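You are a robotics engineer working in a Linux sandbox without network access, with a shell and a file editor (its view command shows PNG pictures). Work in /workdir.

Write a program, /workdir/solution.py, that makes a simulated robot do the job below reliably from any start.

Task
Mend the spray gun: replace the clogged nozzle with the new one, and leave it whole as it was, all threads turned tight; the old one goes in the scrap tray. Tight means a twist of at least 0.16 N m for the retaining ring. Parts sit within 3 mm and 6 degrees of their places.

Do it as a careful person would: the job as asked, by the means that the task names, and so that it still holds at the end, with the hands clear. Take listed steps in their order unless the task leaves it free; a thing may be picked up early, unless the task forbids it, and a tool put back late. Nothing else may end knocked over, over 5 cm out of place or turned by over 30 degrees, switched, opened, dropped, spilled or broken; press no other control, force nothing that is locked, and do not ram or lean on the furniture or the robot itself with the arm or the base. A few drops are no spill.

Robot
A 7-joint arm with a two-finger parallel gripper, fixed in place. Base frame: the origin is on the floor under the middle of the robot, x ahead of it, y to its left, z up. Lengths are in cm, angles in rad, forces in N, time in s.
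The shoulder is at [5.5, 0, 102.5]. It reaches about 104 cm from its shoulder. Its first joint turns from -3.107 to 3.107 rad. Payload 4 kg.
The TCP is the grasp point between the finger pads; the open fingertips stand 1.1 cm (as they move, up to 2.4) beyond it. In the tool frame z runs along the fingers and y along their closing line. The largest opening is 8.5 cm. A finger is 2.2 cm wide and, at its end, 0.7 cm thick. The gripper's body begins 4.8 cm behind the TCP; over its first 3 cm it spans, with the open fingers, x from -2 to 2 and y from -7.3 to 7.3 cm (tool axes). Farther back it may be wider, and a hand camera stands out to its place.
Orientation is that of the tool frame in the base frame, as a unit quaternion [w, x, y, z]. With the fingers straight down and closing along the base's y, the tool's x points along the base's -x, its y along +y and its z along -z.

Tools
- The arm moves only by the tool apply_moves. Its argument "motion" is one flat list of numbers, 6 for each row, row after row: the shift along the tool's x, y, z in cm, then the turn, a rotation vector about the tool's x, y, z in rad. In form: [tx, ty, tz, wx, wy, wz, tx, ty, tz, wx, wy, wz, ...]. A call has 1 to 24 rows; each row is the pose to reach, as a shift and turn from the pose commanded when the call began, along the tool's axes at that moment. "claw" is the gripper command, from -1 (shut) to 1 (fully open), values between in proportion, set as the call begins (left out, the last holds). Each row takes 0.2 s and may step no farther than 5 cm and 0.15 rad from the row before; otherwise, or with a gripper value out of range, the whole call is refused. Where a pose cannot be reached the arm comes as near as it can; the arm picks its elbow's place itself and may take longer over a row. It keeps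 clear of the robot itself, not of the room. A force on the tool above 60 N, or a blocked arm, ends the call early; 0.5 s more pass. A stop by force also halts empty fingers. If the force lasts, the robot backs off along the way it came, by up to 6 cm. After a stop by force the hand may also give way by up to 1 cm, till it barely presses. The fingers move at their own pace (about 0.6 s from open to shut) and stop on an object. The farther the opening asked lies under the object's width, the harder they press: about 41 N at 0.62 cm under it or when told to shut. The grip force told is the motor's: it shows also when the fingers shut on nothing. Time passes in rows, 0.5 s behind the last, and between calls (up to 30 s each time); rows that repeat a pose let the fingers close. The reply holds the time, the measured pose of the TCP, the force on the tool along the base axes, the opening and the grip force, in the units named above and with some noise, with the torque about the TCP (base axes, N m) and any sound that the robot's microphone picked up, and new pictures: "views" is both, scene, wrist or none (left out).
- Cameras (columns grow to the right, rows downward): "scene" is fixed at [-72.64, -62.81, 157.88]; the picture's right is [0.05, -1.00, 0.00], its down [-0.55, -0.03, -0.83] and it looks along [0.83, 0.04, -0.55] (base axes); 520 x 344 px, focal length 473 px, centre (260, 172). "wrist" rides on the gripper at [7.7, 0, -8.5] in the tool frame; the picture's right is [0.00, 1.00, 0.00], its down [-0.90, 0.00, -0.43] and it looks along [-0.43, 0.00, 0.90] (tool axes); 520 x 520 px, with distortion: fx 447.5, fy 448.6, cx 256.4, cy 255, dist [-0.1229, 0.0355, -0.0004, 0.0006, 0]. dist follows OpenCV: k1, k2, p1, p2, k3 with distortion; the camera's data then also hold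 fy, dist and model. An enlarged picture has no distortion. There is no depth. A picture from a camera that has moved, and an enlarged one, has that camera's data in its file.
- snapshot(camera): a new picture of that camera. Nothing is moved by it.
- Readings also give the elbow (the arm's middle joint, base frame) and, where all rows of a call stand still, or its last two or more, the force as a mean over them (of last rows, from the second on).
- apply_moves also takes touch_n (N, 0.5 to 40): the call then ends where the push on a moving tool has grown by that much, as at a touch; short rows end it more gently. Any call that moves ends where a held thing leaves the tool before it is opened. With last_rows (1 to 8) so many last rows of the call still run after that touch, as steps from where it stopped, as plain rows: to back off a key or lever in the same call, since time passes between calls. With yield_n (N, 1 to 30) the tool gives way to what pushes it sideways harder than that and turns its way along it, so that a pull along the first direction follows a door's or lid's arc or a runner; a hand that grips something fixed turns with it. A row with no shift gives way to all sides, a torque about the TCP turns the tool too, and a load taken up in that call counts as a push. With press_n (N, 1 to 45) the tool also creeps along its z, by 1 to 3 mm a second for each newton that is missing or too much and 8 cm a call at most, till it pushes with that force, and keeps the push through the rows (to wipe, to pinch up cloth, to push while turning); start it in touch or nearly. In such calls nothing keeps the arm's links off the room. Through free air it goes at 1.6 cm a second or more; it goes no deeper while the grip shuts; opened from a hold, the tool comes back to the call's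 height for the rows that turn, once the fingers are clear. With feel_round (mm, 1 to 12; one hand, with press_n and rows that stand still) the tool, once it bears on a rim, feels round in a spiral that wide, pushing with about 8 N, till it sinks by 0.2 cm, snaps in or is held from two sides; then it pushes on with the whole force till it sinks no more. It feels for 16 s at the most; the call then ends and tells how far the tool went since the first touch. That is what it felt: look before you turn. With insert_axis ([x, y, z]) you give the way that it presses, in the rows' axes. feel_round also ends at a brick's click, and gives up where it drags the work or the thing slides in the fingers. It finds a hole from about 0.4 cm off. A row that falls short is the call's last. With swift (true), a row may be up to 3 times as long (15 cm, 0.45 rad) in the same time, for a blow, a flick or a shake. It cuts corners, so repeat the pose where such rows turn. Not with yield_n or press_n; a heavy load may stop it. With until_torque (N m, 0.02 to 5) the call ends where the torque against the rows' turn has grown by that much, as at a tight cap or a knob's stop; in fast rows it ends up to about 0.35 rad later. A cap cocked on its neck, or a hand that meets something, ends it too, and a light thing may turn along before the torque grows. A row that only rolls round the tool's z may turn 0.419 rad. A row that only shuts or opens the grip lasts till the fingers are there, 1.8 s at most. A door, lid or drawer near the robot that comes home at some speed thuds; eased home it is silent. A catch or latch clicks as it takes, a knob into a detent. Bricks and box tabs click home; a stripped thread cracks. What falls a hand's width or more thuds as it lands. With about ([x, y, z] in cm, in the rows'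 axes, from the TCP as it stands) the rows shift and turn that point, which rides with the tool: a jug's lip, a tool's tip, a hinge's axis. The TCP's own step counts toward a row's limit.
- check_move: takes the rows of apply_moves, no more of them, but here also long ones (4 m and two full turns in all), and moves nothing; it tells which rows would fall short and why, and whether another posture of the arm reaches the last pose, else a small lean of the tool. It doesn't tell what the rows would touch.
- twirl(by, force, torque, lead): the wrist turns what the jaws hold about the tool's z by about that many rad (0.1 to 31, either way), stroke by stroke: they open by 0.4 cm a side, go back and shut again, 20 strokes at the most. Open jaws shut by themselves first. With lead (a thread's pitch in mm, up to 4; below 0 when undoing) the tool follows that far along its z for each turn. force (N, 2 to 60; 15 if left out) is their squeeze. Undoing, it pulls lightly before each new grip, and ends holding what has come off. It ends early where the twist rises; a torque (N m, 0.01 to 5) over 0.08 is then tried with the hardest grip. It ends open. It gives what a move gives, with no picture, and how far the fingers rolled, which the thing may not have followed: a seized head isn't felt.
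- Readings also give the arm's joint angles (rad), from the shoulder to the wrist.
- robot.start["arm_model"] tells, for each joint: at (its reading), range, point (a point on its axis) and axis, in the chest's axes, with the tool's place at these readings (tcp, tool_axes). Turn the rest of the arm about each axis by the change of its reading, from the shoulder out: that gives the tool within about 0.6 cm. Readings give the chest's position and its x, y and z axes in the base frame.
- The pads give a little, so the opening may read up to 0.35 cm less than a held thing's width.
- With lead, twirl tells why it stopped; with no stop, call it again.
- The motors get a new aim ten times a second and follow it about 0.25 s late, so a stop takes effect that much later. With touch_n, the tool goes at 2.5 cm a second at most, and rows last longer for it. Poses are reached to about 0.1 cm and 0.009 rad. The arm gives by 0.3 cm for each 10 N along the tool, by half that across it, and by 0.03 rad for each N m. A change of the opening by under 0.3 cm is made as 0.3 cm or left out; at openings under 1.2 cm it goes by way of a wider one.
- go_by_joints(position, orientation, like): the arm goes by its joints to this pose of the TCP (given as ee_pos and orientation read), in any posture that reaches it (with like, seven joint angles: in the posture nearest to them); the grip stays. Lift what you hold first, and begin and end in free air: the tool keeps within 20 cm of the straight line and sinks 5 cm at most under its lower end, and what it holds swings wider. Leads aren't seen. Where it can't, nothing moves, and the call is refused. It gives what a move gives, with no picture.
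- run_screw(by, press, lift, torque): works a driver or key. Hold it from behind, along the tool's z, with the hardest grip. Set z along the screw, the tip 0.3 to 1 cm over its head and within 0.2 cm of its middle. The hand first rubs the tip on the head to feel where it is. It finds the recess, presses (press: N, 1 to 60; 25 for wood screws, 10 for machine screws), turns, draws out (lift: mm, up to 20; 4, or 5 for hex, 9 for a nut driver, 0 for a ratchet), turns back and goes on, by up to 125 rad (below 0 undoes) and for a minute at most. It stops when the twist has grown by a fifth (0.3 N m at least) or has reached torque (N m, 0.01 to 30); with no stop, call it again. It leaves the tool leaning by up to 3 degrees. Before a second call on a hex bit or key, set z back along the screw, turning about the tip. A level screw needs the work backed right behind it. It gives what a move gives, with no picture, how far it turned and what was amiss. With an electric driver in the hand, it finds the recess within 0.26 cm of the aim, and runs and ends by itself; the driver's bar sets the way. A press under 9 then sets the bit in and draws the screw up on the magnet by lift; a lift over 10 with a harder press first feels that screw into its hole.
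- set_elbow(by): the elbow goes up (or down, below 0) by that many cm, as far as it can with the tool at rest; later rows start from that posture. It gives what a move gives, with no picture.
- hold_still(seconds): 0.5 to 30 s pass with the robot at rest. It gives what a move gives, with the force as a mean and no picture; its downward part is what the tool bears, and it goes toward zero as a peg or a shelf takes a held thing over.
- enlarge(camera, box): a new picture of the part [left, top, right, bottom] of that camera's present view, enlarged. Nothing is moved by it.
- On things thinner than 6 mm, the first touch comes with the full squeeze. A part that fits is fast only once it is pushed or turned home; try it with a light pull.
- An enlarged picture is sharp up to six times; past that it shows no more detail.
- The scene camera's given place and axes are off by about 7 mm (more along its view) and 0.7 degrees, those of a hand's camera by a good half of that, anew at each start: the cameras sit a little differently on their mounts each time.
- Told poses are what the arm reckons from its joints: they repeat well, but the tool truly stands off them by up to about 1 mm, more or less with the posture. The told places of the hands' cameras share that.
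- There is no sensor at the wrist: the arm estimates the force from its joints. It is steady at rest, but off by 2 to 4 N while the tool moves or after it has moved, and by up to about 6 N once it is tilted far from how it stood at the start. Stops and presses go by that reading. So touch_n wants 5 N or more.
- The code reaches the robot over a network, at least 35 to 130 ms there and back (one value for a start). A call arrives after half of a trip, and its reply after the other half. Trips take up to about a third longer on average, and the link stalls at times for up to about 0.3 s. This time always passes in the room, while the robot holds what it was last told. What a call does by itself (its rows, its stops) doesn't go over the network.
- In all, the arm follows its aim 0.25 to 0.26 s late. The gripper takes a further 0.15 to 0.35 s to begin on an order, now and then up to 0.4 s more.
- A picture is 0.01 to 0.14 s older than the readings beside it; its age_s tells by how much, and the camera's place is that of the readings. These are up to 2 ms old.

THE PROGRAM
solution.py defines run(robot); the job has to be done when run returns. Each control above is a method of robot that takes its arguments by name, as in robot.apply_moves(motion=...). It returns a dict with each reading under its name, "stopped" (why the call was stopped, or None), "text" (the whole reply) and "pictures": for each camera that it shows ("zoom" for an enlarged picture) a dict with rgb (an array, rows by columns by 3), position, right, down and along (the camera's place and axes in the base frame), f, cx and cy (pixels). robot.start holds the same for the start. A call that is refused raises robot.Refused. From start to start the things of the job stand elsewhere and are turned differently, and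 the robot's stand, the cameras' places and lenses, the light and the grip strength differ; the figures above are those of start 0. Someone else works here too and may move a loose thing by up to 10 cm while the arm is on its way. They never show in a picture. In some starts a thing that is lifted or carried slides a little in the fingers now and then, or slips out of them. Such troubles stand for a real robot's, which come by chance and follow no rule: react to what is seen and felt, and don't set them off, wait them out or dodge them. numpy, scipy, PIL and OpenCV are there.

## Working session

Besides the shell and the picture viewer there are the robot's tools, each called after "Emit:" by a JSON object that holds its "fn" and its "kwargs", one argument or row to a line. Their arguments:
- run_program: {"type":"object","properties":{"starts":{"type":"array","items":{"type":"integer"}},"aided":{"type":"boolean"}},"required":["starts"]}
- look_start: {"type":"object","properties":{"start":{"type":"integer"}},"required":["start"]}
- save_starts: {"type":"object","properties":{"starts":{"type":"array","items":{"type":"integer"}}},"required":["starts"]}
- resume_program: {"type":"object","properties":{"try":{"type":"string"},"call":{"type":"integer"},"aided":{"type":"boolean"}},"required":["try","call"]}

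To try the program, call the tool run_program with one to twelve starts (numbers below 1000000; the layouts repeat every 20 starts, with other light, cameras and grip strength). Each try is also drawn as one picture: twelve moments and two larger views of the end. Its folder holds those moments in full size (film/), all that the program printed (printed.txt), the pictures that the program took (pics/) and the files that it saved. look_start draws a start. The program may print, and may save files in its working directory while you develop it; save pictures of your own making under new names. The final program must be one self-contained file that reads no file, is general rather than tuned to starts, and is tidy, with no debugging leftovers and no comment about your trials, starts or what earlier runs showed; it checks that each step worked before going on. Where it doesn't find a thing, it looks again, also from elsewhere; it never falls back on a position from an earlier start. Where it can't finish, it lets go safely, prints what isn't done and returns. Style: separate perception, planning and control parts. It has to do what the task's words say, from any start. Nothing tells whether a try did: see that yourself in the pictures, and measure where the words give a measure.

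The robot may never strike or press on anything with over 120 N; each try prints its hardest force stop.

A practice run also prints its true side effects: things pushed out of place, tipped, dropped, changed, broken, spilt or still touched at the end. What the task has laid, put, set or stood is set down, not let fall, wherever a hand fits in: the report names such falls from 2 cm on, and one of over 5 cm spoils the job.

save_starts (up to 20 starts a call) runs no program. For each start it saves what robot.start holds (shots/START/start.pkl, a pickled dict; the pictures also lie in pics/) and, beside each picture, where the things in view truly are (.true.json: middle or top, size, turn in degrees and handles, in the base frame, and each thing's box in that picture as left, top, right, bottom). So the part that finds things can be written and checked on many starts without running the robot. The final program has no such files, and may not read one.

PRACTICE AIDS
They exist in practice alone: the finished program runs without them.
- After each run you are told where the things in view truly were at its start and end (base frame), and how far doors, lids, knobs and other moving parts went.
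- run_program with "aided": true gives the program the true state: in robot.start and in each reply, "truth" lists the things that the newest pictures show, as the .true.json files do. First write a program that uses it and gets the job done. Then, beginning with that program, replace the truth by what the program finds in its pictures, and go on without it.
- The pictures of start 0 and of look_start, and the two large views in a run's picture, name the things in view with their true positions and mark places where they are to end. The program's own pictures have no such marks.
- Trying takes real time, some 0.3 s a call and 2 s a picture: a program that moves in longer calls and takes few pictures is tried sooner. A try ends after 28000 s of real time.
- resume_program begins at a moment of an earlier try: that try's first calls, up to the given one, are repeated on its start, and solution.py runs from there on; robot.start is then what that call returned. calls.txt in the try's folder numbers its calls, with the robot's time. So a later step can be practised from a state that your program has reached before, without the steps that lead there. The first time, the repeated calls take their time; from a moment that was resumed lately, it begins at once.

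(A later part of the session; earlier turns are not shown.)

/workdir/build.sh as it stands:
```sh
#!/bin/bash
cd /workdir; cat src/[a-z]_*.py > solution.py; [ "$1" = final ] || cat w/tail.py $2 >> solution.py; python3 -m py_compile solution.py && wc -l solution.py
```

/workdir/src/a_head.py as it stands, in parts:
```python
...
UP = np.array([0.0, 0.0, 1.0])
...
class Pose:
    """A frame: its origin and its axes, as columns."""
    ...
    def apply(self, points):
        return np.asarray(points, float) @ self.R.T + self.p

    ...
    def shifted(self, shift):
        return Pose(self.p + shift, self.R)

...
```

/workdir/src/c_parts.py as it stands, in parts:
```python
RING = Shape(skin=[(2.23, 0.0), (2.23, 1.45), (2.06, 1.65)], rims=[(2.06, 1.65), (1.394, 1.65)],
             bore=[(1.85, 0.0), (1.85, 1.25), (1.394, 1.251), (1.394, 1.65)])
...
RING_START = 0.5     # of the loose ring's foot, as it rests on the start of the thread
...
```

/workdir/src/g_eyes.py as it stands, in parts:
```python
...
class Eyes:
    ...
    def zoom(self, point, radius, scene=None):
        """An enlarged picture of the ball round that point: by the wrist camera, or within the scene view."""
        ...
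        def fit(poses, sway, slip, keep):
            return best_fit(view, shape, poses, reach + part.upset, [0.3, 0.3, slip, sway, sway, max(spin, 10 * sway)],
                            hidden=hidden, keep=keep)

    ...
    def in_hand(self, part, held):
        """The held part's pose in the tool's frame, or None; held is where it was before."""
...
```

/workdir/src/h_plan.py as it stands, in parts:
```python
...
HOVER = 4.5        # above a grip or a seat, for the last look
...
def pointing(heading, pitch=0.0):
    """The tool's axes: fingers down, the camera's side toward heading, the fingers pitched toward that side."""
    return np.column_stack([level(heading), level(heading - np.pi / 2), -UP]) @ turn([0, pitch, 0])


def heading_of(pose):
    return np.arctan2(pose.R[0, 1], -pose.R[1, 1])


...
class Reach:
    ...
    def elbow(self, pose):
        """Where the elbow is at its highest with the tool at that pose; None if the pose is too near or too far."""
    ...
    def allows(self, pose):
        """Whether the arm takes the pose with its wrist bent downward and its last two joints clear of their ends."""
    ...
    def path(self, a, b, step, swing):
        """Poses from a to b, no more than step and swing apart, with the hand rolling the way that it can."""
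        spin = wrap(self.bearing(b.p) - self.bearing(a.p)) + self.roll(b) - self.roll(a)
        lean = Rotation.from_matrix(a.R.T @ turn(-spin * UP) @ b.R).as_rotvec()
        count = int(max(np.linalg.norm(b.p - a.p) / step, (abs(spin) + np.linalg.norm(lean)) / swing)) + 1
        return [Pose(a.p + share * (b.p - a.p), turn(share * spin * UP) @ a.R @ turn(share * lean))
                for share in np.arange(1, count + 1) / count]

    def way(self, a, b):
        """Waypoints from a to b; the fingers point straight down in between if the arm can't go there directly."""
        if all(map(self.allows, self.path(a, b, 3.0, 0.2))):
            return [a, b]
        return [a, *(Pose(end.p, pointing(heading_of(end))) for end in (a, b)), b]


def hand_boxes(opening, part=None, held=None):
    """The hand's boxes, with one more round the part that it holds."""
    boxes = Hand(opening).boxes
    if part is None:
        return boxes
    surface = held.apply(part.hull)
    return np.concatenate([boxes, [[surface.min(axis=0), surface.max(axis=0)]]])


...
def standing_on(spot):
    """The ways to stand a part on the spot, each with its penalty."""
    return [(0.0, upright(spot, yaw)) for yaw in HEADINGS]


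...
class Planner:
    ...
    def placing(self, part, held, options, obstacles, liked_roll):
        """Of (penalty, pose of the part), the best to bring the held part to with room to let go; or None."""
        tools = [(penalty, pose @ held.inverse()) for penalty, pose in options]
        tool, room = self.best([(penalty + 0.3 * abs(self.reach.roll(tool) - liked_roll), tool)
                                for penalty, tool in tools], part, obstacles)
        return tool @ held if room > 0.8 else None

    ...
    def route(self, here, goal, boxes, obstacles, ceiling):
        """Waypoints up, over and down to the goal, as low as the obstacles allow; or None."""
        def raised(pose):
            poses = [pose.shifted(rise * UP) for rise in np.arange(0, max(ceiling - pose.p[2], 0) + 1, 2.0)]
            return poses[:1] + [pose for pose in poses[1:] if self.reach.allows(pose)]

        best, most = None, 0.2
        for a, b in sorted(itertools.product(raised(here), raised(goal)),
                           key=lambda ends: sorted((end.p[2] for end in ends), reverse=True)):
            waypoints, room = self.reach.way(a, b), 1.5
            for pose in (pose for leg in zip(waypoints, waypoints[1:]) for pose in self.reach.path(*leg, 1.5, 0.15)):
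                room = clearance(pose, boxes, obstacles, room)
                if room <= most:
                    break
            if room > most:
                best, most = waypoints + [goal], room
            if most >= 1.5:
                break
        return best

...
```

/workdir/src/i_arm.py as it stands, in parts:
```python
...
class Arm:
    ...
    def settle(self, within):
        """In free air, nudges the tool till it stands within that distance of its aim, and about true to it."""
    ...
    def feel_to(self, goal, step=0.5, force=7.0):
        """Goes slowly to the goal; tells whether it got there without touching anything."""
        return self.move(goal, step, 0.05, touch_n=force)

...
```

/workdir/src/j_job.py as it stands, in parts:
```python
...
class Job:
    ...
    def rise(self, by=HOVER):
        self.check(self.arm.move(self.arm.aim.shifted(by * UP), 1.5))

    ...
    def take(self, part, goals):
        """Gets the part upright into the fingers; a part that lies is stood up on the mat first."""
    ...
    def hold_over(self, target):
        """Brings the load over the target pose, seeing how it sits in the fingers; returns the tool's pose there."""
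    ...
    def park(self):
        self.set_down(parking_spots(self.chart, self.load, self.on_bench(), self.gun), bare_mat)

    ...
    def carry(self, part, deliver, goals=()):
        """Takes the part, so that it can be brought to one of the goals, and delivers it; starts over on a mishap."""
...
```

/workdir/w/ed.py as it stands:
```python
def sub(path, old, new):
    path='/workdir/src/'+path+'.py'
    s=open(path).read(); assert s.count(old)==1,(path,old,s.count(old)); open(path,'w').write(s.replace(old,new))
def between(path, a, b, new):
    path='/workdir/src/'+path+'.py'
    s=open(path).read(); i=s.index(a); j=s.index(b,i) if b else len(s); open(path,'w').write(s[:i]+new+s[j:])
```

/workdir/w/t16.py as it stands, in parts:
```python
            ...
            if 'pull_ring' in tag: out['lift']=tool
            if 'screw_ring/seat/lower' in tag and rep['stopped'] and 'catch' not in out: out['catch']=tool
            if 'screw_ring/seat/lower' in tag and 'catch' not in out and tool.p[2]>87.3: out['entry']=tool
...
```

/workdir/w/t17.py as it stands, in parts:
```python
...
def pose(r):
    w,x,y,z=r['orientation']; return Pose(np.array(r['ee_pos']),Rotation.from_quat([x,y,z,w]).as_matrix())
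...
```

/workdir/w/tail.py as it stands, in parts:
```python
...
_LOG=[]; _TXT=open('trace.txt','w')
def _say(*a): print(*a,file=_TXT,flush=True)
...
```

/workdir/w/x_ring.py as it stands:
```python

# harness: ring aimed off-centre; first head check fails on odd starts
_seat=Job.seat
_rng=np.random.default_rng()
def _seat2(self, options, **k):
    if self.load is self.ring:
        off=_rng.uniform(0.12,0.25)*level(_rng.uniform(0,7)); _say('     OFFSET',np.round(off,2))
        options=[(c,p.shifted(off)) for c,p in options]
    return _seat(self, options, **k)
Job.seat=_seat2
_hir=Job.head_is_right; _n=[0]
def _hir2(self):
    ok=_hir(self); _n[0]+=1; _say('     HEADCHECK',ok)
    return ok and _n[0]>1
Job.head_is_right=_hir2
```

```bash
cd /workdir && sed -i 's/return ok and _n\[0\]>1/return ok/' w/x_ring.py && ./build.sh dev w/x_ring.py
```

```text
1625 solution.py
```

Emit:
{"fn": "run_program", "kwargs": {
  "starts": [131,138,130,134,122,127],
  "aided": true
}}

```text
start 131: the program ran to its end; ended at 965 s after 650 calls; force stops 0; side effects: none; picture: runs/031_start131/film.png
truly, at the start (base frame, cm): new nozzle middle [36.0, -44.9, 75.7], turned 0.0 degrees; air cap middle [26.9, -43.8, 84.4], turned -135.0 degrees; retaining ring middle [26.9, -43.8, 82.5], turned -135.0 degrees; scrap tray top [14.1, -56.6, 74.4], turned -135.0 degrees; scrap tray middle [14.1, -56.6, 75.5], turned -135.0 degrees
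truly, at the end (base frame, cm): new nozzle middle [26.9, -43.8, 83.2], turned 87.0 degrees; air cap middle [26.9, -43.8, 84.4], turned -135.0 degrees; retaining ring middle [26.9, -43.8, 82.5], turned 114.0 degrees; clogged nozzle middle [15.9, -54.9, 76.1], turned -160.0 degrees; scrap tray top [14.1, -56.6, 74.4], turned -135.0 degrees; leaflet middle [42.6, -56.4, 87.3], turned -136.0 degrees; scrap tray middle [14.1, -56.6, 75.5], turned -135.0 degrees; medium masking plug middle [54.4, -19.2, 76.1], turned -135.0 degrees
Mishap: the retaining ring does not go home.
Mishap: the retaining ring does not go home.
Done: the gun has its new nozzle and is tight; the clogged nozzle is in the scrap tray.

start 138: the program ran to its end; ended at 304 s after 154 calls; force stops 0; side effects: gn clogged was dropped, not set down; picture: runs/031_start138/film.png
truly, at the start (base frame, cm): new nozzle middle [7.2, -54.3, 75.7], turned -129.0 degrees; air cap middle [16.3, -54.5, 84.4], turned -135.0 degrees; retaining ring middle [16.3, -54.5, 82.5], turned -135.0 degrees; scrap tray top [3.5, -67.2, 74.4], turned -135.0 degrees; masking cap middle [36.7, -24.1, 76.6], turned -135.0 degrees; leaflet middle [30.6, -66.8, 87.3], turned -141.0 degrees; masking cap middle [41.7, -24.1, 76.6], turned -135.0 degrees; medium masking plug middle [43.8, -29.8, 76.1], turned -135.0 degrees
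truly, at the end (base frame, cm): new nozzle middle [7.2, -54.3, 75.7], turned -129.0 degrees; air cap middle [22.3, -43.4, 75.8], turned -89.0 degrees; retaining ring middle [11.2, -44.4, 74.8], turned -161.0 degrees; clogged nozzle middle [17.7, -63.2, 74.8], turned 123.0 degrees; scrap tray top [3.5, -67.2, 74.4], turned -135.0 degrees; scrap tray middle [3.5, -67.2, 75.5], turned -135.0 degrees; leaflet middle [30.7, -66.9, 87.3], turned -141.0 degrees
Mishap: the clogged nozzle slipped out of the fingers.
Mishap: the clogged nozzle is out of reach.
Mishap: the clogged nozzle is out of reach.
Mishap: the clogged nozzle is out of reach.
Mishap: the clogged nozzle is out of reach.
Stopped: the clogged nozzle could not be brought to its place. Not done: put the clogged nozzle in the scrap tray; fit the new nozzle; put the air cap back and tighten the ring.

start 130: the program ran to its end; ended at 486 s after 257 calls; force stops 0; side effects: none; picture: runs/031_start130/film.png
truly, at the start (base frame, cm): new nozzle middle [17.7, -55.7, 75.7], turned 168.0 degrees; air cap middle [23.3, -61.5, 84.4], turned -135.0 degrees; retaining ring middle [23.3, -61.5, 82.5], turned -135.0 degrees; scrap tray top [10.6, -74.2, 74.4], turned -135.0 degrees; masking cap middle [43.8, -31.2, 76.6], turned -135.0 degrees; masking cap middle [48.8, -31.1, 76.6], turned -135.0 degrees; masking cap middle [48.9, -26.1, 76.6], turned -135.0 degrees; medium masking plug middle [50.8, -36.8, 76.1], turned -135.0 degrees; medium masking plug middle [54.5, -33.2, 76.1], turned -135.0 degrees
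truly, at the end (base frame, cm): air cap middle [23.4, -61.6, 84.4], turned -134.0 degrees; retaining ring middle [11.4, -69.3, 76.5], turned 155.0 degrees; clogged nozzle middle [12.5, -72.5, 76.1], turned 30.0 degrees; scrap tray top [10.6, -74.2, 74.4], turned -135.0 degrees; scrap tray middle [10.6, -74.2, 75.5], turned -135.0 degrees; leaflet middle [31.7, -81.3, 87.3], turned -132.0 degrees
Mishap: the air cap slipped out of the fingers.
Mishap: the air cap slipped out of the fingers.
Mishap: there is no clear way for the hand.
Mishap: the arm was stopped: it fell short.
Mishap: the arm was stopped: it fell short.
Mishap: the arm was stopped: it fell short.
Mishap: the arm was stopped: it fell short.
Stopped: the retaining ring could not be brought to its place. Not done: put the air cap back and tighten the ring.

start 134: the program ran to its end; ended at 1162 s after 775 calls; force stops 0; side effects: none; picture: runs/031_start134/film.png
truly, at the start (base frame, cm): new nozzle middle [31.2, -30.7, 75.7], turned 111.0 degrees; air cap middle [30.4, -47.4, 84.4], turned -135.0 degrees; retaining ring middle [30.4, -47.4, 82.5], turned -135.0 degrees; scrap tray top [17.7, -60.1, 74.4], turned -135.0 degrees; scrap tray middle [17.7, -60.1, 75.5], turned -135.0 degrees; leaflet middle [43.1, -61.2, 87.3], turned -141.0 degrees
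truly, at the end (base frame, cm): new nozzle middle [30.4, -47.4, 83.2], turned 116.0 degrees; air cap middle [30.5, -47.3, 84.4], turned -133.0 degrees; retaining ring middle [30.4, -47.4, 82.5], turned -34.0 degrees; clogged nozzle middle [19.4, -58.4, 76.1], turned -161.0 degrees; scrap tray top [17.7, -60.1, 74.4], turned -135.0 degrees; leaflet middle [43.1, -61.2, 87.3], turned -141.0 degrees; scrap tray middle [17.7, -60.1, 75.5], turned -135.0 degrees; masking cap middle [50.8, -17.1, 76.6], turned -135.0 degrees; medium masking plug middle [57.9, -22.7, 76.1], turned -135.0 degrees; masking cap middle [55.9, -17.0, 76.6], turned -135.0 degrees
Mishap: the retaining ring slipped out of the fingers.
Mishap: the retaining ring does not go home.
Done: the gun has its new nozzle and is tight; the clogged nozzle is in the scrap tray.

start 122: the program ran to its end; ended at 631 s after 367 calls; force stops 0; side effects: none; picture: runs/031_start122/film.png
truly, at the start (base frame, cm): new nozzle middle [34.4, -54.5, 75.7], turned -167.0 degrees; air cap middle [23.3, -54.4, 84.4], turned -135.0 degrees; retaining ring middle [23.3, -54.4, 82.5], turned -135.0 degrees; scrap tray top [10.6, -67.2, 74.4], turned -135.0 degrees; masking cap middle [43.8, -24.1, 76.6], turned -135.0 degrees; masking cap middle [48.8, -24.0, 76.6], turned -135.0 degrees; masking cap middle [48.9, -19.0, 76.6], turned -135.0 degrees; medium masking plug middle [50.8, -29.8, 76.1], turned -135.0 degrees
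truly, at the end (base frame, cm): new nozzle middle [23.3, -54.5, 83.2], turned -146.0 degrees; air cap middle [23.3, -54.5, 84.4], turned -135.0 degrees; retaining ring middle [23.3, -54.4, 82.5], turned 105.0 degrees; clogged nozzle middle [12.2, -65.4, 76.1], turned -150.0 degrees; scrap tray top [10.6, -67.2, 74.4], turned -135.0 degrees; leaflet middle [37.2, -72.4, 87.3], turned -137.0 degrees; scrap tray middle [10.6, -67.2, 75.5], turned -135.0 degrees; masking cap middle [43.8, -24.1, 76.6], turned -135.0 degrees; medium masking plug middle [50.8, -29.8, 76.1], turned -135.0 degrees; masking cap middle [48.8, -24.0, 76.6], turned -135.0 degrees
Done: the gun has its new nozzle and is tight; the clogged nozzle is in the scrap tray.

start 127: the program ran to its end; ended at 565 s after 321 calls; force stops 0; side effects: none; picture: runs/031_start127/film.png
truly, at the start (base frame, cm): new nozzle middle [53.7, -32.6, 75.7], turned -114.0 degrees; air cap middle [33.9, -43.8, 84.4], turned -135.0 degrees; retaining ring middle [33.9, -43.8, 82.5], turned -135.0 degrees; scrap tray top [21.2, -56.6, 74.4], turned -135.0 degrees; scrap tray middle [21.2, -56.6, 75.5], turned -135.0 degrees
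truly, at the end (base frame, cm): new nozzle middle [33.9, -43.8, 83.2], turned -60.0 degrees; air cap middle [33.9, -43.8, 84.4], turned -135.0 degrees; retaining ring middle [33.9, -43.8, 82.5], turned 17.0 degrees; clogged nozzle middle [22.9, -54.9, 76.1], turned -170.0 degrees; scrap tray top [21.2, -56.6, 74.4], turned -135.0 degrees; leaflet middle [56.7, -52.8, 87.3], turned -136.0 degrees; scrap tray middle [21.2, -56.6, 75.5], turned -135.0 degrees; masking cap middle [54.4, -13.5, 76.6], turned -135.0 degrees; medium masking plug middle [61.4, -19.2, 76.1], turned -135.0 degrees; masking cap middle [59.4, -13.4, 76.6], turned -135.0 degrees
Done: the gun has its new nozzle and is tight; the clogged nozzle is in the scrap tray.
```

```bash
cd /workdir && for d in runs/031_*; do echo "== $d"; grep "OFFSET\|LOWER ret\|HEADCHECK\|TIGHT True\|truth air cap.*84.4" $d/trace.txt | awk '/truth/{if($(NF-1)==c)next; c=$(NF-1); print "cap",c; next} {print}' | tr -s ' ' | tr '\n' ';' | sed 's/retaining ring//g; s/LOWER//g'; echo; done
```

```text
== runs/031_start122
cap -135.0;   0.07; OFFSET [-0.23 0.06 0. ];   2.38;   2.72;   2.67;   1.7;cap -134.0;   2.71;   -0.01; TIGHT True 0.49 0.93;cap -135.0; HEADCHECK True;
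== runs/031_start127
cap -135.0;   0.06; OFFSET [-0.12 0.1 0. ];   1.64;   1.62;   1.64;   1.6;   2.74;   0.04; TIGHT True 0.52 0.93; HEADCHECK True;
== runs/031_start130
cap -135.0;   0.03;cap -134.0; OFFSET [0.1 0.19 0. ];   2.29; OFFSET [0.1 0.18 0. ]; OFFSET [ 0.23 -0. 0. ]; OFFSET [0.15 0.14 0. ]; OFFSET [-0.1 -0.18 0. ];
== runs/031_start131
cap -135.0;   0.01;cap -134.0; OFFSET [0.22 0.01 0. ];   2.67;   2.64;   1.65;   2.71;   1.6;   2.71;   1.6;cap -135.0;   1.65;   2.68;   1.62;cap -136.0;   2.72;   2.72;   1.61;   2.71;   2.76;   2.74;   2.74;   1.65;cap -135.0;   2.72;   2.7; OFFSET [0.06 0.14 0. ];   2.74;   2.73;   1.63;   2.74;   1.63;   1.65;cap -136.0;   2.75;   1.6;cap -135.0;   2.72;   2.71;   1.62;   2.75;   1.6;   2.74;   2.71;   1.65;   2.71;   1.64;   2.72;   2.74; OFFSET [0.16 0.09 0. ];   2.69;   2.76;   1.62;   2.73;   -0.01; TIGHT True 0.51 0.93; HEADCHECK True;
== runs/031_start134
cap -135.0;   0.04;cap -134.0; OFFSET [ 0.17 -0.06 0. ]; OFFSET [-0.14 -0.13 0. ];   2.65;   2.69;   2.55;   1.55;cap -133.0;   2.73;   1.67;   1.68;cap -134.0;   2.6;   1.66;cap -133.0;   2.74;   2.77;   2.68;   2.71;   1.68;   1.7;   2.78;   2.7;   2.77;   2.73;   1.65;   0.47; OFFSET [ 0.14 -0.07 0. ];   2.5;   2.72;   2.56;   1.65;   2.67;   2.75;   1.63;   2.72;   2.75;   1.59;   2.67;   1.6;   2.7;   2.77;   1.64;   2.72;   2.71;   2.74;   2.71;   -0.0; TIGHT True 0.37 0.93; HEADCHECK True;
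== runs/031_start138
cap -135.0;   0.05;
```

```bash
cd /workdir && n=$(grep -n "LOWER retaining ring 2.29" runs/031_start130/trace.txt | cut -d: -f1); sed -n "$((n-12)),$((n+70))p" runs/031_start130/trace.txt | grep -v "truth \(clog\|new\)" | sed 's/close_gun\/carry\///; s/take\///; s/screw_ring\///; s/; the commanded.*//' | cut -c1-210 | head -64; cat w/t15.py
```

```text
208 t=409.6 seat/hold_over/travel apply_moves 8  [23.32, -61.45, 91.15] [0.5, 1.1, 0.6] -0.13 4.44 18.6  
209 t=410.6 seat/hold_over/travel apply_moves 2  [23.33, -61.4, 89.21] [-1.0, 0.4, 1.3] -0.13 4.44 18.6  
210 t= seat/hold_over/in_hand/zoom enlarge  {'camera': 'wrist', 'box': [111, 202, 407, 498]} None None 0 None None  [('1.67 times; it has an f, cx and cy of its own', '')]
        truth air cap [23.4, -61.6, 84.4] -134.0 0
        truth retaining ring [23.4, -61.3, 87.4] 80.0 0
     FIT ['RING'] 0.78 p=[23.27, -61.39, 86.63] axis=[-0.004, 0.004, 1.0] yaw=49.6
     HELD retaining ring p=[0.05, 0.06, 2.58] axis=[-0.009, 0.004, -1.0] yaw=-170.5 change [-0.02, 0.1, 0.02] 0.4 -0.0
211 t=412.6 seat/hold_over apply_moves 2  [23.41, -61.48, 89.19] [-1.2, 0.8, 1.3] -0.08 4.44 18.2  
212 t=413.9 seat/lower apply_moves 4 {'touch_n': 7.0} [23.43, -61.49, 88.0] [-0.7, 0.7, 1.3] -0.09 4.44 18.2  
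213 t=416.2 seat/lower apply_moves 16 {'touch_n': 7.0} [23.38, -61.52, 87.01] [-0.6, -0.3, 3.5] -0.1 4.41 17.0 stopped in row 9: the force on the tool changed by as much as was asked
     LOWER retaining ring 2.29
214 t=417.4 seat/rise apply_moves 3  [23.38, -61.48, 89.22] [-0.8, -0.3, 1.1] -0.14 4.41 17.1  
215 t=418.4 seat/hold_over/travel apply_moves 2  [23.46, -61.48, 91.3] [-0.4, -0.5, 1.2] -0.27 4.41 17.0  
216 t=419.3 seat/hold_over/travel apply_moves 2  [23.42, -61.37, 91.25] [-0.3, -0.1, 1.4] -0.16 4.41 16.7  
217 t=420.2 seat/hold_over/travel apply_moves 2  [23.39, -61.39, 89.17] [-1.3, -0.3, 1.9] -0.25 4.41 16.7  
218 t= seat/hold_over/in_hand/zoom enlarge  {'camera': 'wrist', 'box': [115, 203, 411, 498]} None None 0 None None  [('1.67 times; it has an f, cx and cy of its own', '')]
        truth air cap [23.4, -61.6, 84.4] -134.0 0
        truth retaining ring [23.5, -61.3, 87.4] 77.0 19
     FIT ['RING'] 0.83 p=[23.17, -61.59, 86.68] axis=[0.202, 0.252, 0.946] yaw=50.6
     HELD retaining ring p=[0.31, 0.08, 2.49] axis=[-0.331, -0.042, -0.943] yaw=-170.9 change [0.27, 0.02, -0.09] 19.0 0.4
219 t=424.0 back_off apply_moves 11 {'touch_n': 20} [23.4, -61.43, 93.72] [-0.7, 0.2, -0.4] -0.44 4.41 16.6  
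220 t=427.6 survey/overlook/travel apply_moves 15  [30.85, -49.36, 102.09] [-1.7, -0.4, 0.5] -0.26 4.35 15.9  
221 t= survey/look snapshot  {'camera': 'wrist'} None None 0 None None  [('taken', '')]
        truth air cap [23.4, -61.6, 84.4] -134.0 0
        truth retaining ring [31.5, -49.9, 100.4] 156.0 44
222 t=429.4 survey/overlook/travel apply_moves 6  [20.85, -59.24, 102.01] [-0.7, -0.5, 0.5] -0.15 4.35 16.7  
223 t= survey/look snapshot  {'camera': 'wrist'} None None 0 None None  [('taken', '')]
        truth air cap [23.4, -61.6, 84.4] -134.0 0
        truth retaining ring [21.5, -59.7, 100.3] 156.0 44
224 t=431.3 survey/overlook/travel apply_moves 6  [10.95, -69.14, 102.02] [-1.8, 0.1, 1.5] -0.31 4.35 16.5  
225 t= survey/look snapshot  {'camera': 'wrist'} None None 0 None None  [('taken', '')]
        truth air cap [23.4, -61.6, 84.4] -134.0 0
        truth retaining ring [11.6, -69.6, 100.3] 156.0 44
     OFFSET [0.1  0.18 0.  ]
226 t=433.7 seat/hold_over/travel apply_moves 5  [10.95, -69.05, 101.97] [-1.2, -0.2, 1.2] -0.27 4.35 16.0  [('out of reach, approached as far as the arm can', 'row 4 (row 4: joint 4 at its end (1 is at the sho
227 t=434.8 back_off apply_moves 11 {'touch_n': 20} [11.02, -68.88, 102.56] [-0.4, -0.4, 1.3] -0.26 4.35 16.3  [('out of reach, approached as far as the arm can', 'row 2 (row 2: joint 4 at its end (1 is at the 
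228 t=438.1 survey/overlook/travel apply_moves 11  [30.71, -49.26, 102.11] [-2.3, -0.7, 1.4] 0.02 4.35 16.4  
229 t= survey/look snapshot  {'camera': 'wrist'} None None 0 None None  [('taken', '')]
        truth air cap [23.4, -61.6, 84.4] -134.0 0
        truth retaining ring [31.3, -49.8, 100.4] 156.0 44
230 t=439.9 survey/overlook/travel apply_moves 6  [20.81, -59.27, 102.16] [-0.4, 0.7, 0.8] -0.21 4.35 16.0  
231 t= survey/look snapshot  {'camera': 'wrist'} None None 0 None None  [('taken', '')]
        truth air cap [23.4, -61.6, 84.4] -134.0 0
        truth retaining ring [21.5, -59.8, 100.4] 156.0 44
232 t=441.8 survey/overlook/travel apply_moves 6  [10.94, -69.15, 102.06] [-0.5, -0.3, 0.4] -0.36 4.35 16.0  
233 t= survey/look snapshot  {'camera': 'wrist'} None None 0 None None  [('taken', '')]
        truth air cap [23.4, -61.6, 84.4] -134.0 0
        truth retaining ring [11.6, -69.7, 100.3] 156.0 44
     OFFSET [ 0.23 -0.    0.  ]
234 t=444.3 seat/hold_over/travel apply_moves 5  [10.93, -69.06, 102.1] [-1.0, -0.7, 1.1] 0.0 4.35 16.1  [('out of reach, approached as far as the arm can', 'row 4 (row 4: joint 4 at its end (1 is at the should
235 t=445.7 back_off apply_moves 11 {'touch_n': 20} [10.89, -68.94, 102.67] [-0.9, 0.8, 1.3] -0.18 4.35 16.1  [('out of reach, approached as far as the arm can', 'row 2 (row 2: joint 4 at its end (1 is at the s
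236 t=449.0 survey/overlook/travel apply_moves 11  [30.86, -49.34, 102.1] [-1.0, -0.2, 0.8] -0.28 4.35 16.6  
237 t= survey/look snapshot  {'camera': 'wrist'} None None 0 None None  [('taken', '')]
        truth air cap [23.4, -61.6, 84.4] -134.0 0
        truth retaining ring [31.5, -49.9, 100.4] 156.0 44
238 t=451.0 survey/overlook/travel apply_moves 6  [20.9, -59.28, 102.09] [-0.2, 0.8, 1.8] -0.3 4.35 16.7  
239 t= survey/look snapshot  {'camera': 'wrist'} None None 0 None None  [('taken', '')]
        truth air cap [23.4, -61.6, 84.4] -134.0 0
        truth retaining ring [21.6, -59.8, 100.4] 156.0 44
240 t=452.8 survey/overlook/travel apply_moves 6  [11.0, -69.17, 102.07] [-0.4, 0.6, 0.6] -0.42 4.35 15.9  
241 t= survey/look snapshot  {'camera': 'wrist'} None None 0 None None  [('taken', '')]
        truth air cap [23.4, -61.6, 84.4] -134.0 0
        truth retaining ring [11.7, -69.7, 100.3] 156.0 44
     OFFSET [0.15 0.14 0.  ]
from dev import *
globals().update(load('a_head','b_shape','c_parts','d_view','e_spot','f_chart','g_eyes','h_plan'))
L=[l for l in logof(sys.argv[1]) if l[0]!='fit']
reach=Reach(L[0][2]); print(L[0][2]['arm_model']['range'])
def tool(r):
    w,x,y,z=r['orientation']; return Pose(np.array(r['ee_pos']),Rotation.from_quat([x,y,z,w]).as_matrix())
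last=None
for n in range(int(sys.argv[2]),min(int(sys.argv[3]),len(L))):
    r=L[n][2]
    if 'joint angles' not in r: continue
    q=np.array(r['joint angles'])
    if last is None or abs(q-last).max()>0.25 or L[n][0]=='set_elbow':
        T=tool(r); e=reach.elbow(T)
        print(n,L[n][0][:9],np.round(T.p),'roll',round(reach.roll(T),2),'pitch',round(pitch_of(T),2),q.round(2),'elbow',np.round(r['elbow']),None if e is None else e.round()); last=q
```

```bash
cd /workdir/w && python3 - <<'EOF'
from ed import *
between('h_plan','    def way(self, a, b):','\n\ndef hand_boxes','''    def along(self, waypoints, step, swing):
        return [pose for leg in zip(waypoints, waypoints[1:]) for pose in self.path(*leg, step, swing)]

    def way(self, a, b):
        """Waypoints from a to b; the fingers point straight down in between if the arm can't go there directly."""
        def faults(waypoints):
            return sum(5 * (self.elbow(pose) is None) + (not self.allows(pose)) for pose in self.along(waypoints, 3.0, 0.2))

        def down(end, share):
            return Pose(a.p + share * (b.p - a.p), pointing(heading_of(end)))

        detours = ([a, down(a, first), down(b, last), b] for first in (0.0, 0.5) for last in (1.0, 0.5))
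        return min([[a, b], *detours], key=faults) if faults([a, b]) else [a, b]
''')
sub('h_plan','for pose in (pose for leg in zip(waypoints, waypoints[1:]) for pose in self.reach.path(*leg, 1.5, 0.15)):','for pose in self.reach.along(waypoints, 1.5, 0.15):')
EOF
cat > x_window.py <<'EOF'

# harness: repeated ring insertions with small random offsets
_rng=np.random.default_rng()
def _trials(self):
    arm=self.arm
    self.carry(self.ring,self.park)
    self.carry(self.cap,self.park)
    self.carry(self.cap, lambda: self.fit([(0.0,self.gun)]), [self.gun])
    for k in range(14):
        self.take(self.ring,())
        target=self.planner.placing(self.ring,self.held,standing_on(self.cap.pose.p-RING_START*UP),np.zeros((0,3)),self.ROLL)
        off=np.r_[_rng.normal(0,0.055,2),0]
        tool=self.hold_over(target.shifted(off))
        h=None
        for entry in (3.1,2.0):
            if not arm.feel_to(tool.shifted(entry*UP),step=0.25): h=arm.pose.p[2]-tool.p[2]; break
            arm.settle(0.05)
            v=self.eyes.zoom((arm.pose@self.held).apply(RING.middle),3.2)
            _LOG.append(('fit',dict(tag='fit',shape=['X'],camera=(v.camera.p,v.camera.R),pose=(target.p,target.R),entry=entry,held=(self.held.p,self.held.R),cap=(self.cap.pose.p,self.cap.pose.R),gun=self.gun.p,q=0),{}))
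        if h is None:
            arm.feel_to(tool.shifted(0.9*UP),step=0.2); h=arm.pose.p[2]-tool.p[2]
        _LOG.append(('fit',dict(tag='fit',shape=['Y'],h=h,tool=arm.pose.p),{})); _say('     TRIAL',k,round(h,2),off.round(2))
        self.rise(HOVER-h)
        seen=self.eyes.in_hand(self.ring,self.held); self.held=seen or self.held
        if (arm.pose@self.held).tilt>0.06: self.park()
_steps=Job.steps
Job.steps=lambda self: _steps(self)[:2]+[('trials',lambda:_trials(self))]
EOF
cd /workdir && ./build.sh dev w/x_window.py
```

```text
1645 solution.py
```

Emit:
{"fn": "run_program", "kwargs": {
  "starts": [131,122,127,136],
  "aided": true
}}

```text
start 131: the program ran to its end; ended at 616 s after 420 calls; force stops 0; side effects: gn ring is still touched; picture: runs/032_start131/film.png
truly, at the start (base frame, cm): new nozzle middle [36.0, -44.9, 75.7], turned 0.0 degrees; air cap middle [26.9, -43.8, 84.4], turned -135.0 degrees; retaining ring middle [26.9, -43.8, 82.5], turned -135.0 degrees; scrap tray top [14.1, -56.6, 74.4], turned -135.0 degrees; scrap tray middle [14.1, -56.6, 75.5], turned -135.0 degrees
truly, at the end (base frame, cm): new nozzle middle [36.0, -44.9, 75.7], turned 0.0 degrees; air cap middle [26.9, -43.7, 84.4], turned -135.0 degrees; retaining ring middle [26.8, -43.8, 87.5], turned 107.0 degrees; scrap tray top [14.1, -56.6, 74.4], turned -135.0 degrees; leaflet middle [42.6, -56.4, 87.3], turned -136.0 degrees; scrap tray middle [14.1, -56.6, 75.5], turned -135.0 degrees; masking cap middle [47.3, -13.5, 76.6], turned -135.0 degrees; medium masking plug middle [54.4, -19.2, 76.1], turned -135.0 degrees; large masking plug middle [59.7, -20.9, 76.1], turned -135.0 degrees
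Done: the gun has its new nozzle and is tight; the clogged nozzle is in the scrap tray.

start 122: the program ran to its end; ended at 481 s after 312 calls; force stops 0; side effects: none; picture: runs/032_start122/film.png
truly, at the start (base frame, cm): new nozzle middle [34.4, -54.5, 75.7], turned -167.0 degrees; air cap middle [23.3, -54.4, 84.4], turned -135.0 degrees; retaining ring middle [23.3, -54.4, 82.5], turned -135.0 degrees; scrap tray top [10.6, -67.2, 74.4], turned -135.0 degrees; masking cap middle [43.8, -24.1, 76.6], turned -135.0 degrees; masking cap middle [48.8, -24.0, 76.6], turned -135.0 degrees; masking cap middle [48.9, -19.0, 76.6], turned -135.0 degrees; medium masking plug middle [50.8, -29.8, 76.1], turned -135.0 degrees
truly, at the end (base frame, cm): new nozzle middle [34.4, -54.5, 75.7], turned -167.0 degrees; air cap middle [23.4, -54.4, 84.4], turned -134.0 degrees; retaining ring middle [15.3, -47.4, 74.8], turned 66.0 degrees; scrap tray top [10.6, -67.2, 74.4], turned -135.0 degrees; scrap tray middle [10.6, -67.2, 75.5], turned -135.0 degrees; leaflet middle [37.2, -72.4, 87.3], turned -137.0 degrees; masking cap middle [43.8, -24.1, 76.6], turned -135.0 degrees; medium masking plug middle [50.8, -29.8, 76.1], turned -135.0 degrees
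Stopped: the place for the retaining ring is not as it was. Not done: trials.

start 127: the program ran to its end; ended at 521 s after 359 calls; force stops 0; side effects: gn ring is still touched; picture: runs/032_start127/film.png
truly, at the start (base frame, cm): new nozzle middle [53.7, -32.6, 75.7], turned -114.0 degrees; air cap middle [33.9, -43.8, 84.4], turned -135.0 degrees; retaining ring middle [33.9, -43.8, 82.5], turned -135.0 degrees; scrap tray top [21.2, -56.6, 74.4], turned -135.0 degrees; scrap tray middle [21.2, -56.6, 75.5], turned -135.0 degrees
truly, at the end (base frame, cm): new nozzle middle [53.7, -32.6, 75.7], turned -114.0 degrees; air cap middle [33.9, -43.9, 84.4], turned -134.0 degrees; retaining ring middle [33.8, -43.9, 87.4], turned 140.0 degrees; scrap tray top [21.2, -56.6, 74.4], turned -135.0 degrees; scrap tray middle [21.2, -56.6, 75.5], turned -135.0 degrees; leaflet middle [56.7, -52.8, 87.3], turned -136.0 degrees; masking cap middle [54.4, -13.5, 76.6], turned -135.0 degrees; medium masking plug middle [61.4, -19.2, 76.1], turned -135.0 degrees; masking cap middle [59.4, -13.4, 76.6], turned -135.0 degrees; large masking plug middle [66.8, -20.9, 76.1], turned -135.0 degrees; medium masking plug middle [65.1, -15.5, 76.1], turned -135.0 degrees
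Mishap: the retaining ring slipped out of the fingers.
Done: the gun has its new nozzle and is tight; the clogged nozzle is in the scrap tray.

start 136: the program ran to its end; ended at 532 s after 370 calls; force stops 0; side effects: none; picture: runs/032_start136/film.png
truly, at the start (base frame, cm): new nozzle middle [30.9, -47.1, 75.7], turned 28.0 degrees; air cap middle [23.3, -40.3, 84.4], turned -135.0 degrees; retaining ring middle [23.3, -40.3, 82.5], turned -135.0 degrees; scrap tray top [10.6, -53.0, 74.4], turned -135.0 degrees; scrap tray middle [10.6, -53.0, 75.5], turned -135.0 degrees
truly, at the end (base frame, cm): new nozzle middle [30.9, -47.1, 75.7], turned 28.0 degrees; air cap middle [23.2, -40.3, 84.4], turned -135.0 degrees; retaining ring middle [14.4, -34.3, 74.8], turned -128.0 degrees; scrap tray top [10.6, -53.0, 74.4], turned -135.0 degrees; scrap tray middle [10.6, -53.0, 75.5], turned -135.0 degrees; leaflet middle [41.4, -54.9, 87.3], turned -134.0 degrees
Done: the gun has its new nozzle and is tight; the clogged nozzle is in the scrap tray.
```

```bash
cd /workdir && for d in runs/032_*; do echo "== $d"; grep TRIAL $d/trace.txt | awk '{printf "%s ", $3}'; echo; done
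```

```text
== runs/032_start122
0.87 0.92 0.92 1.6 1.6 0.9 1.64 1.35 
== runs/032_start127
0.86 1.64 0.9 0.83 1.6 0.92 0.83 0.86 1.67 1.64 1.38 0.93 0.94 1.65 
== runs/032_start131
0.93 1.6 2.73 0.9 0.84 0.91 1.62 1.65 1.33 1.61 1.55 1.61 2.61 0.88 
== runs/032_start136
0.87 0.97 0.91 1.11 0.86 0.91 0.94 0.89 0.95 0.92 0.93 0.9 0.92 1.62 
```

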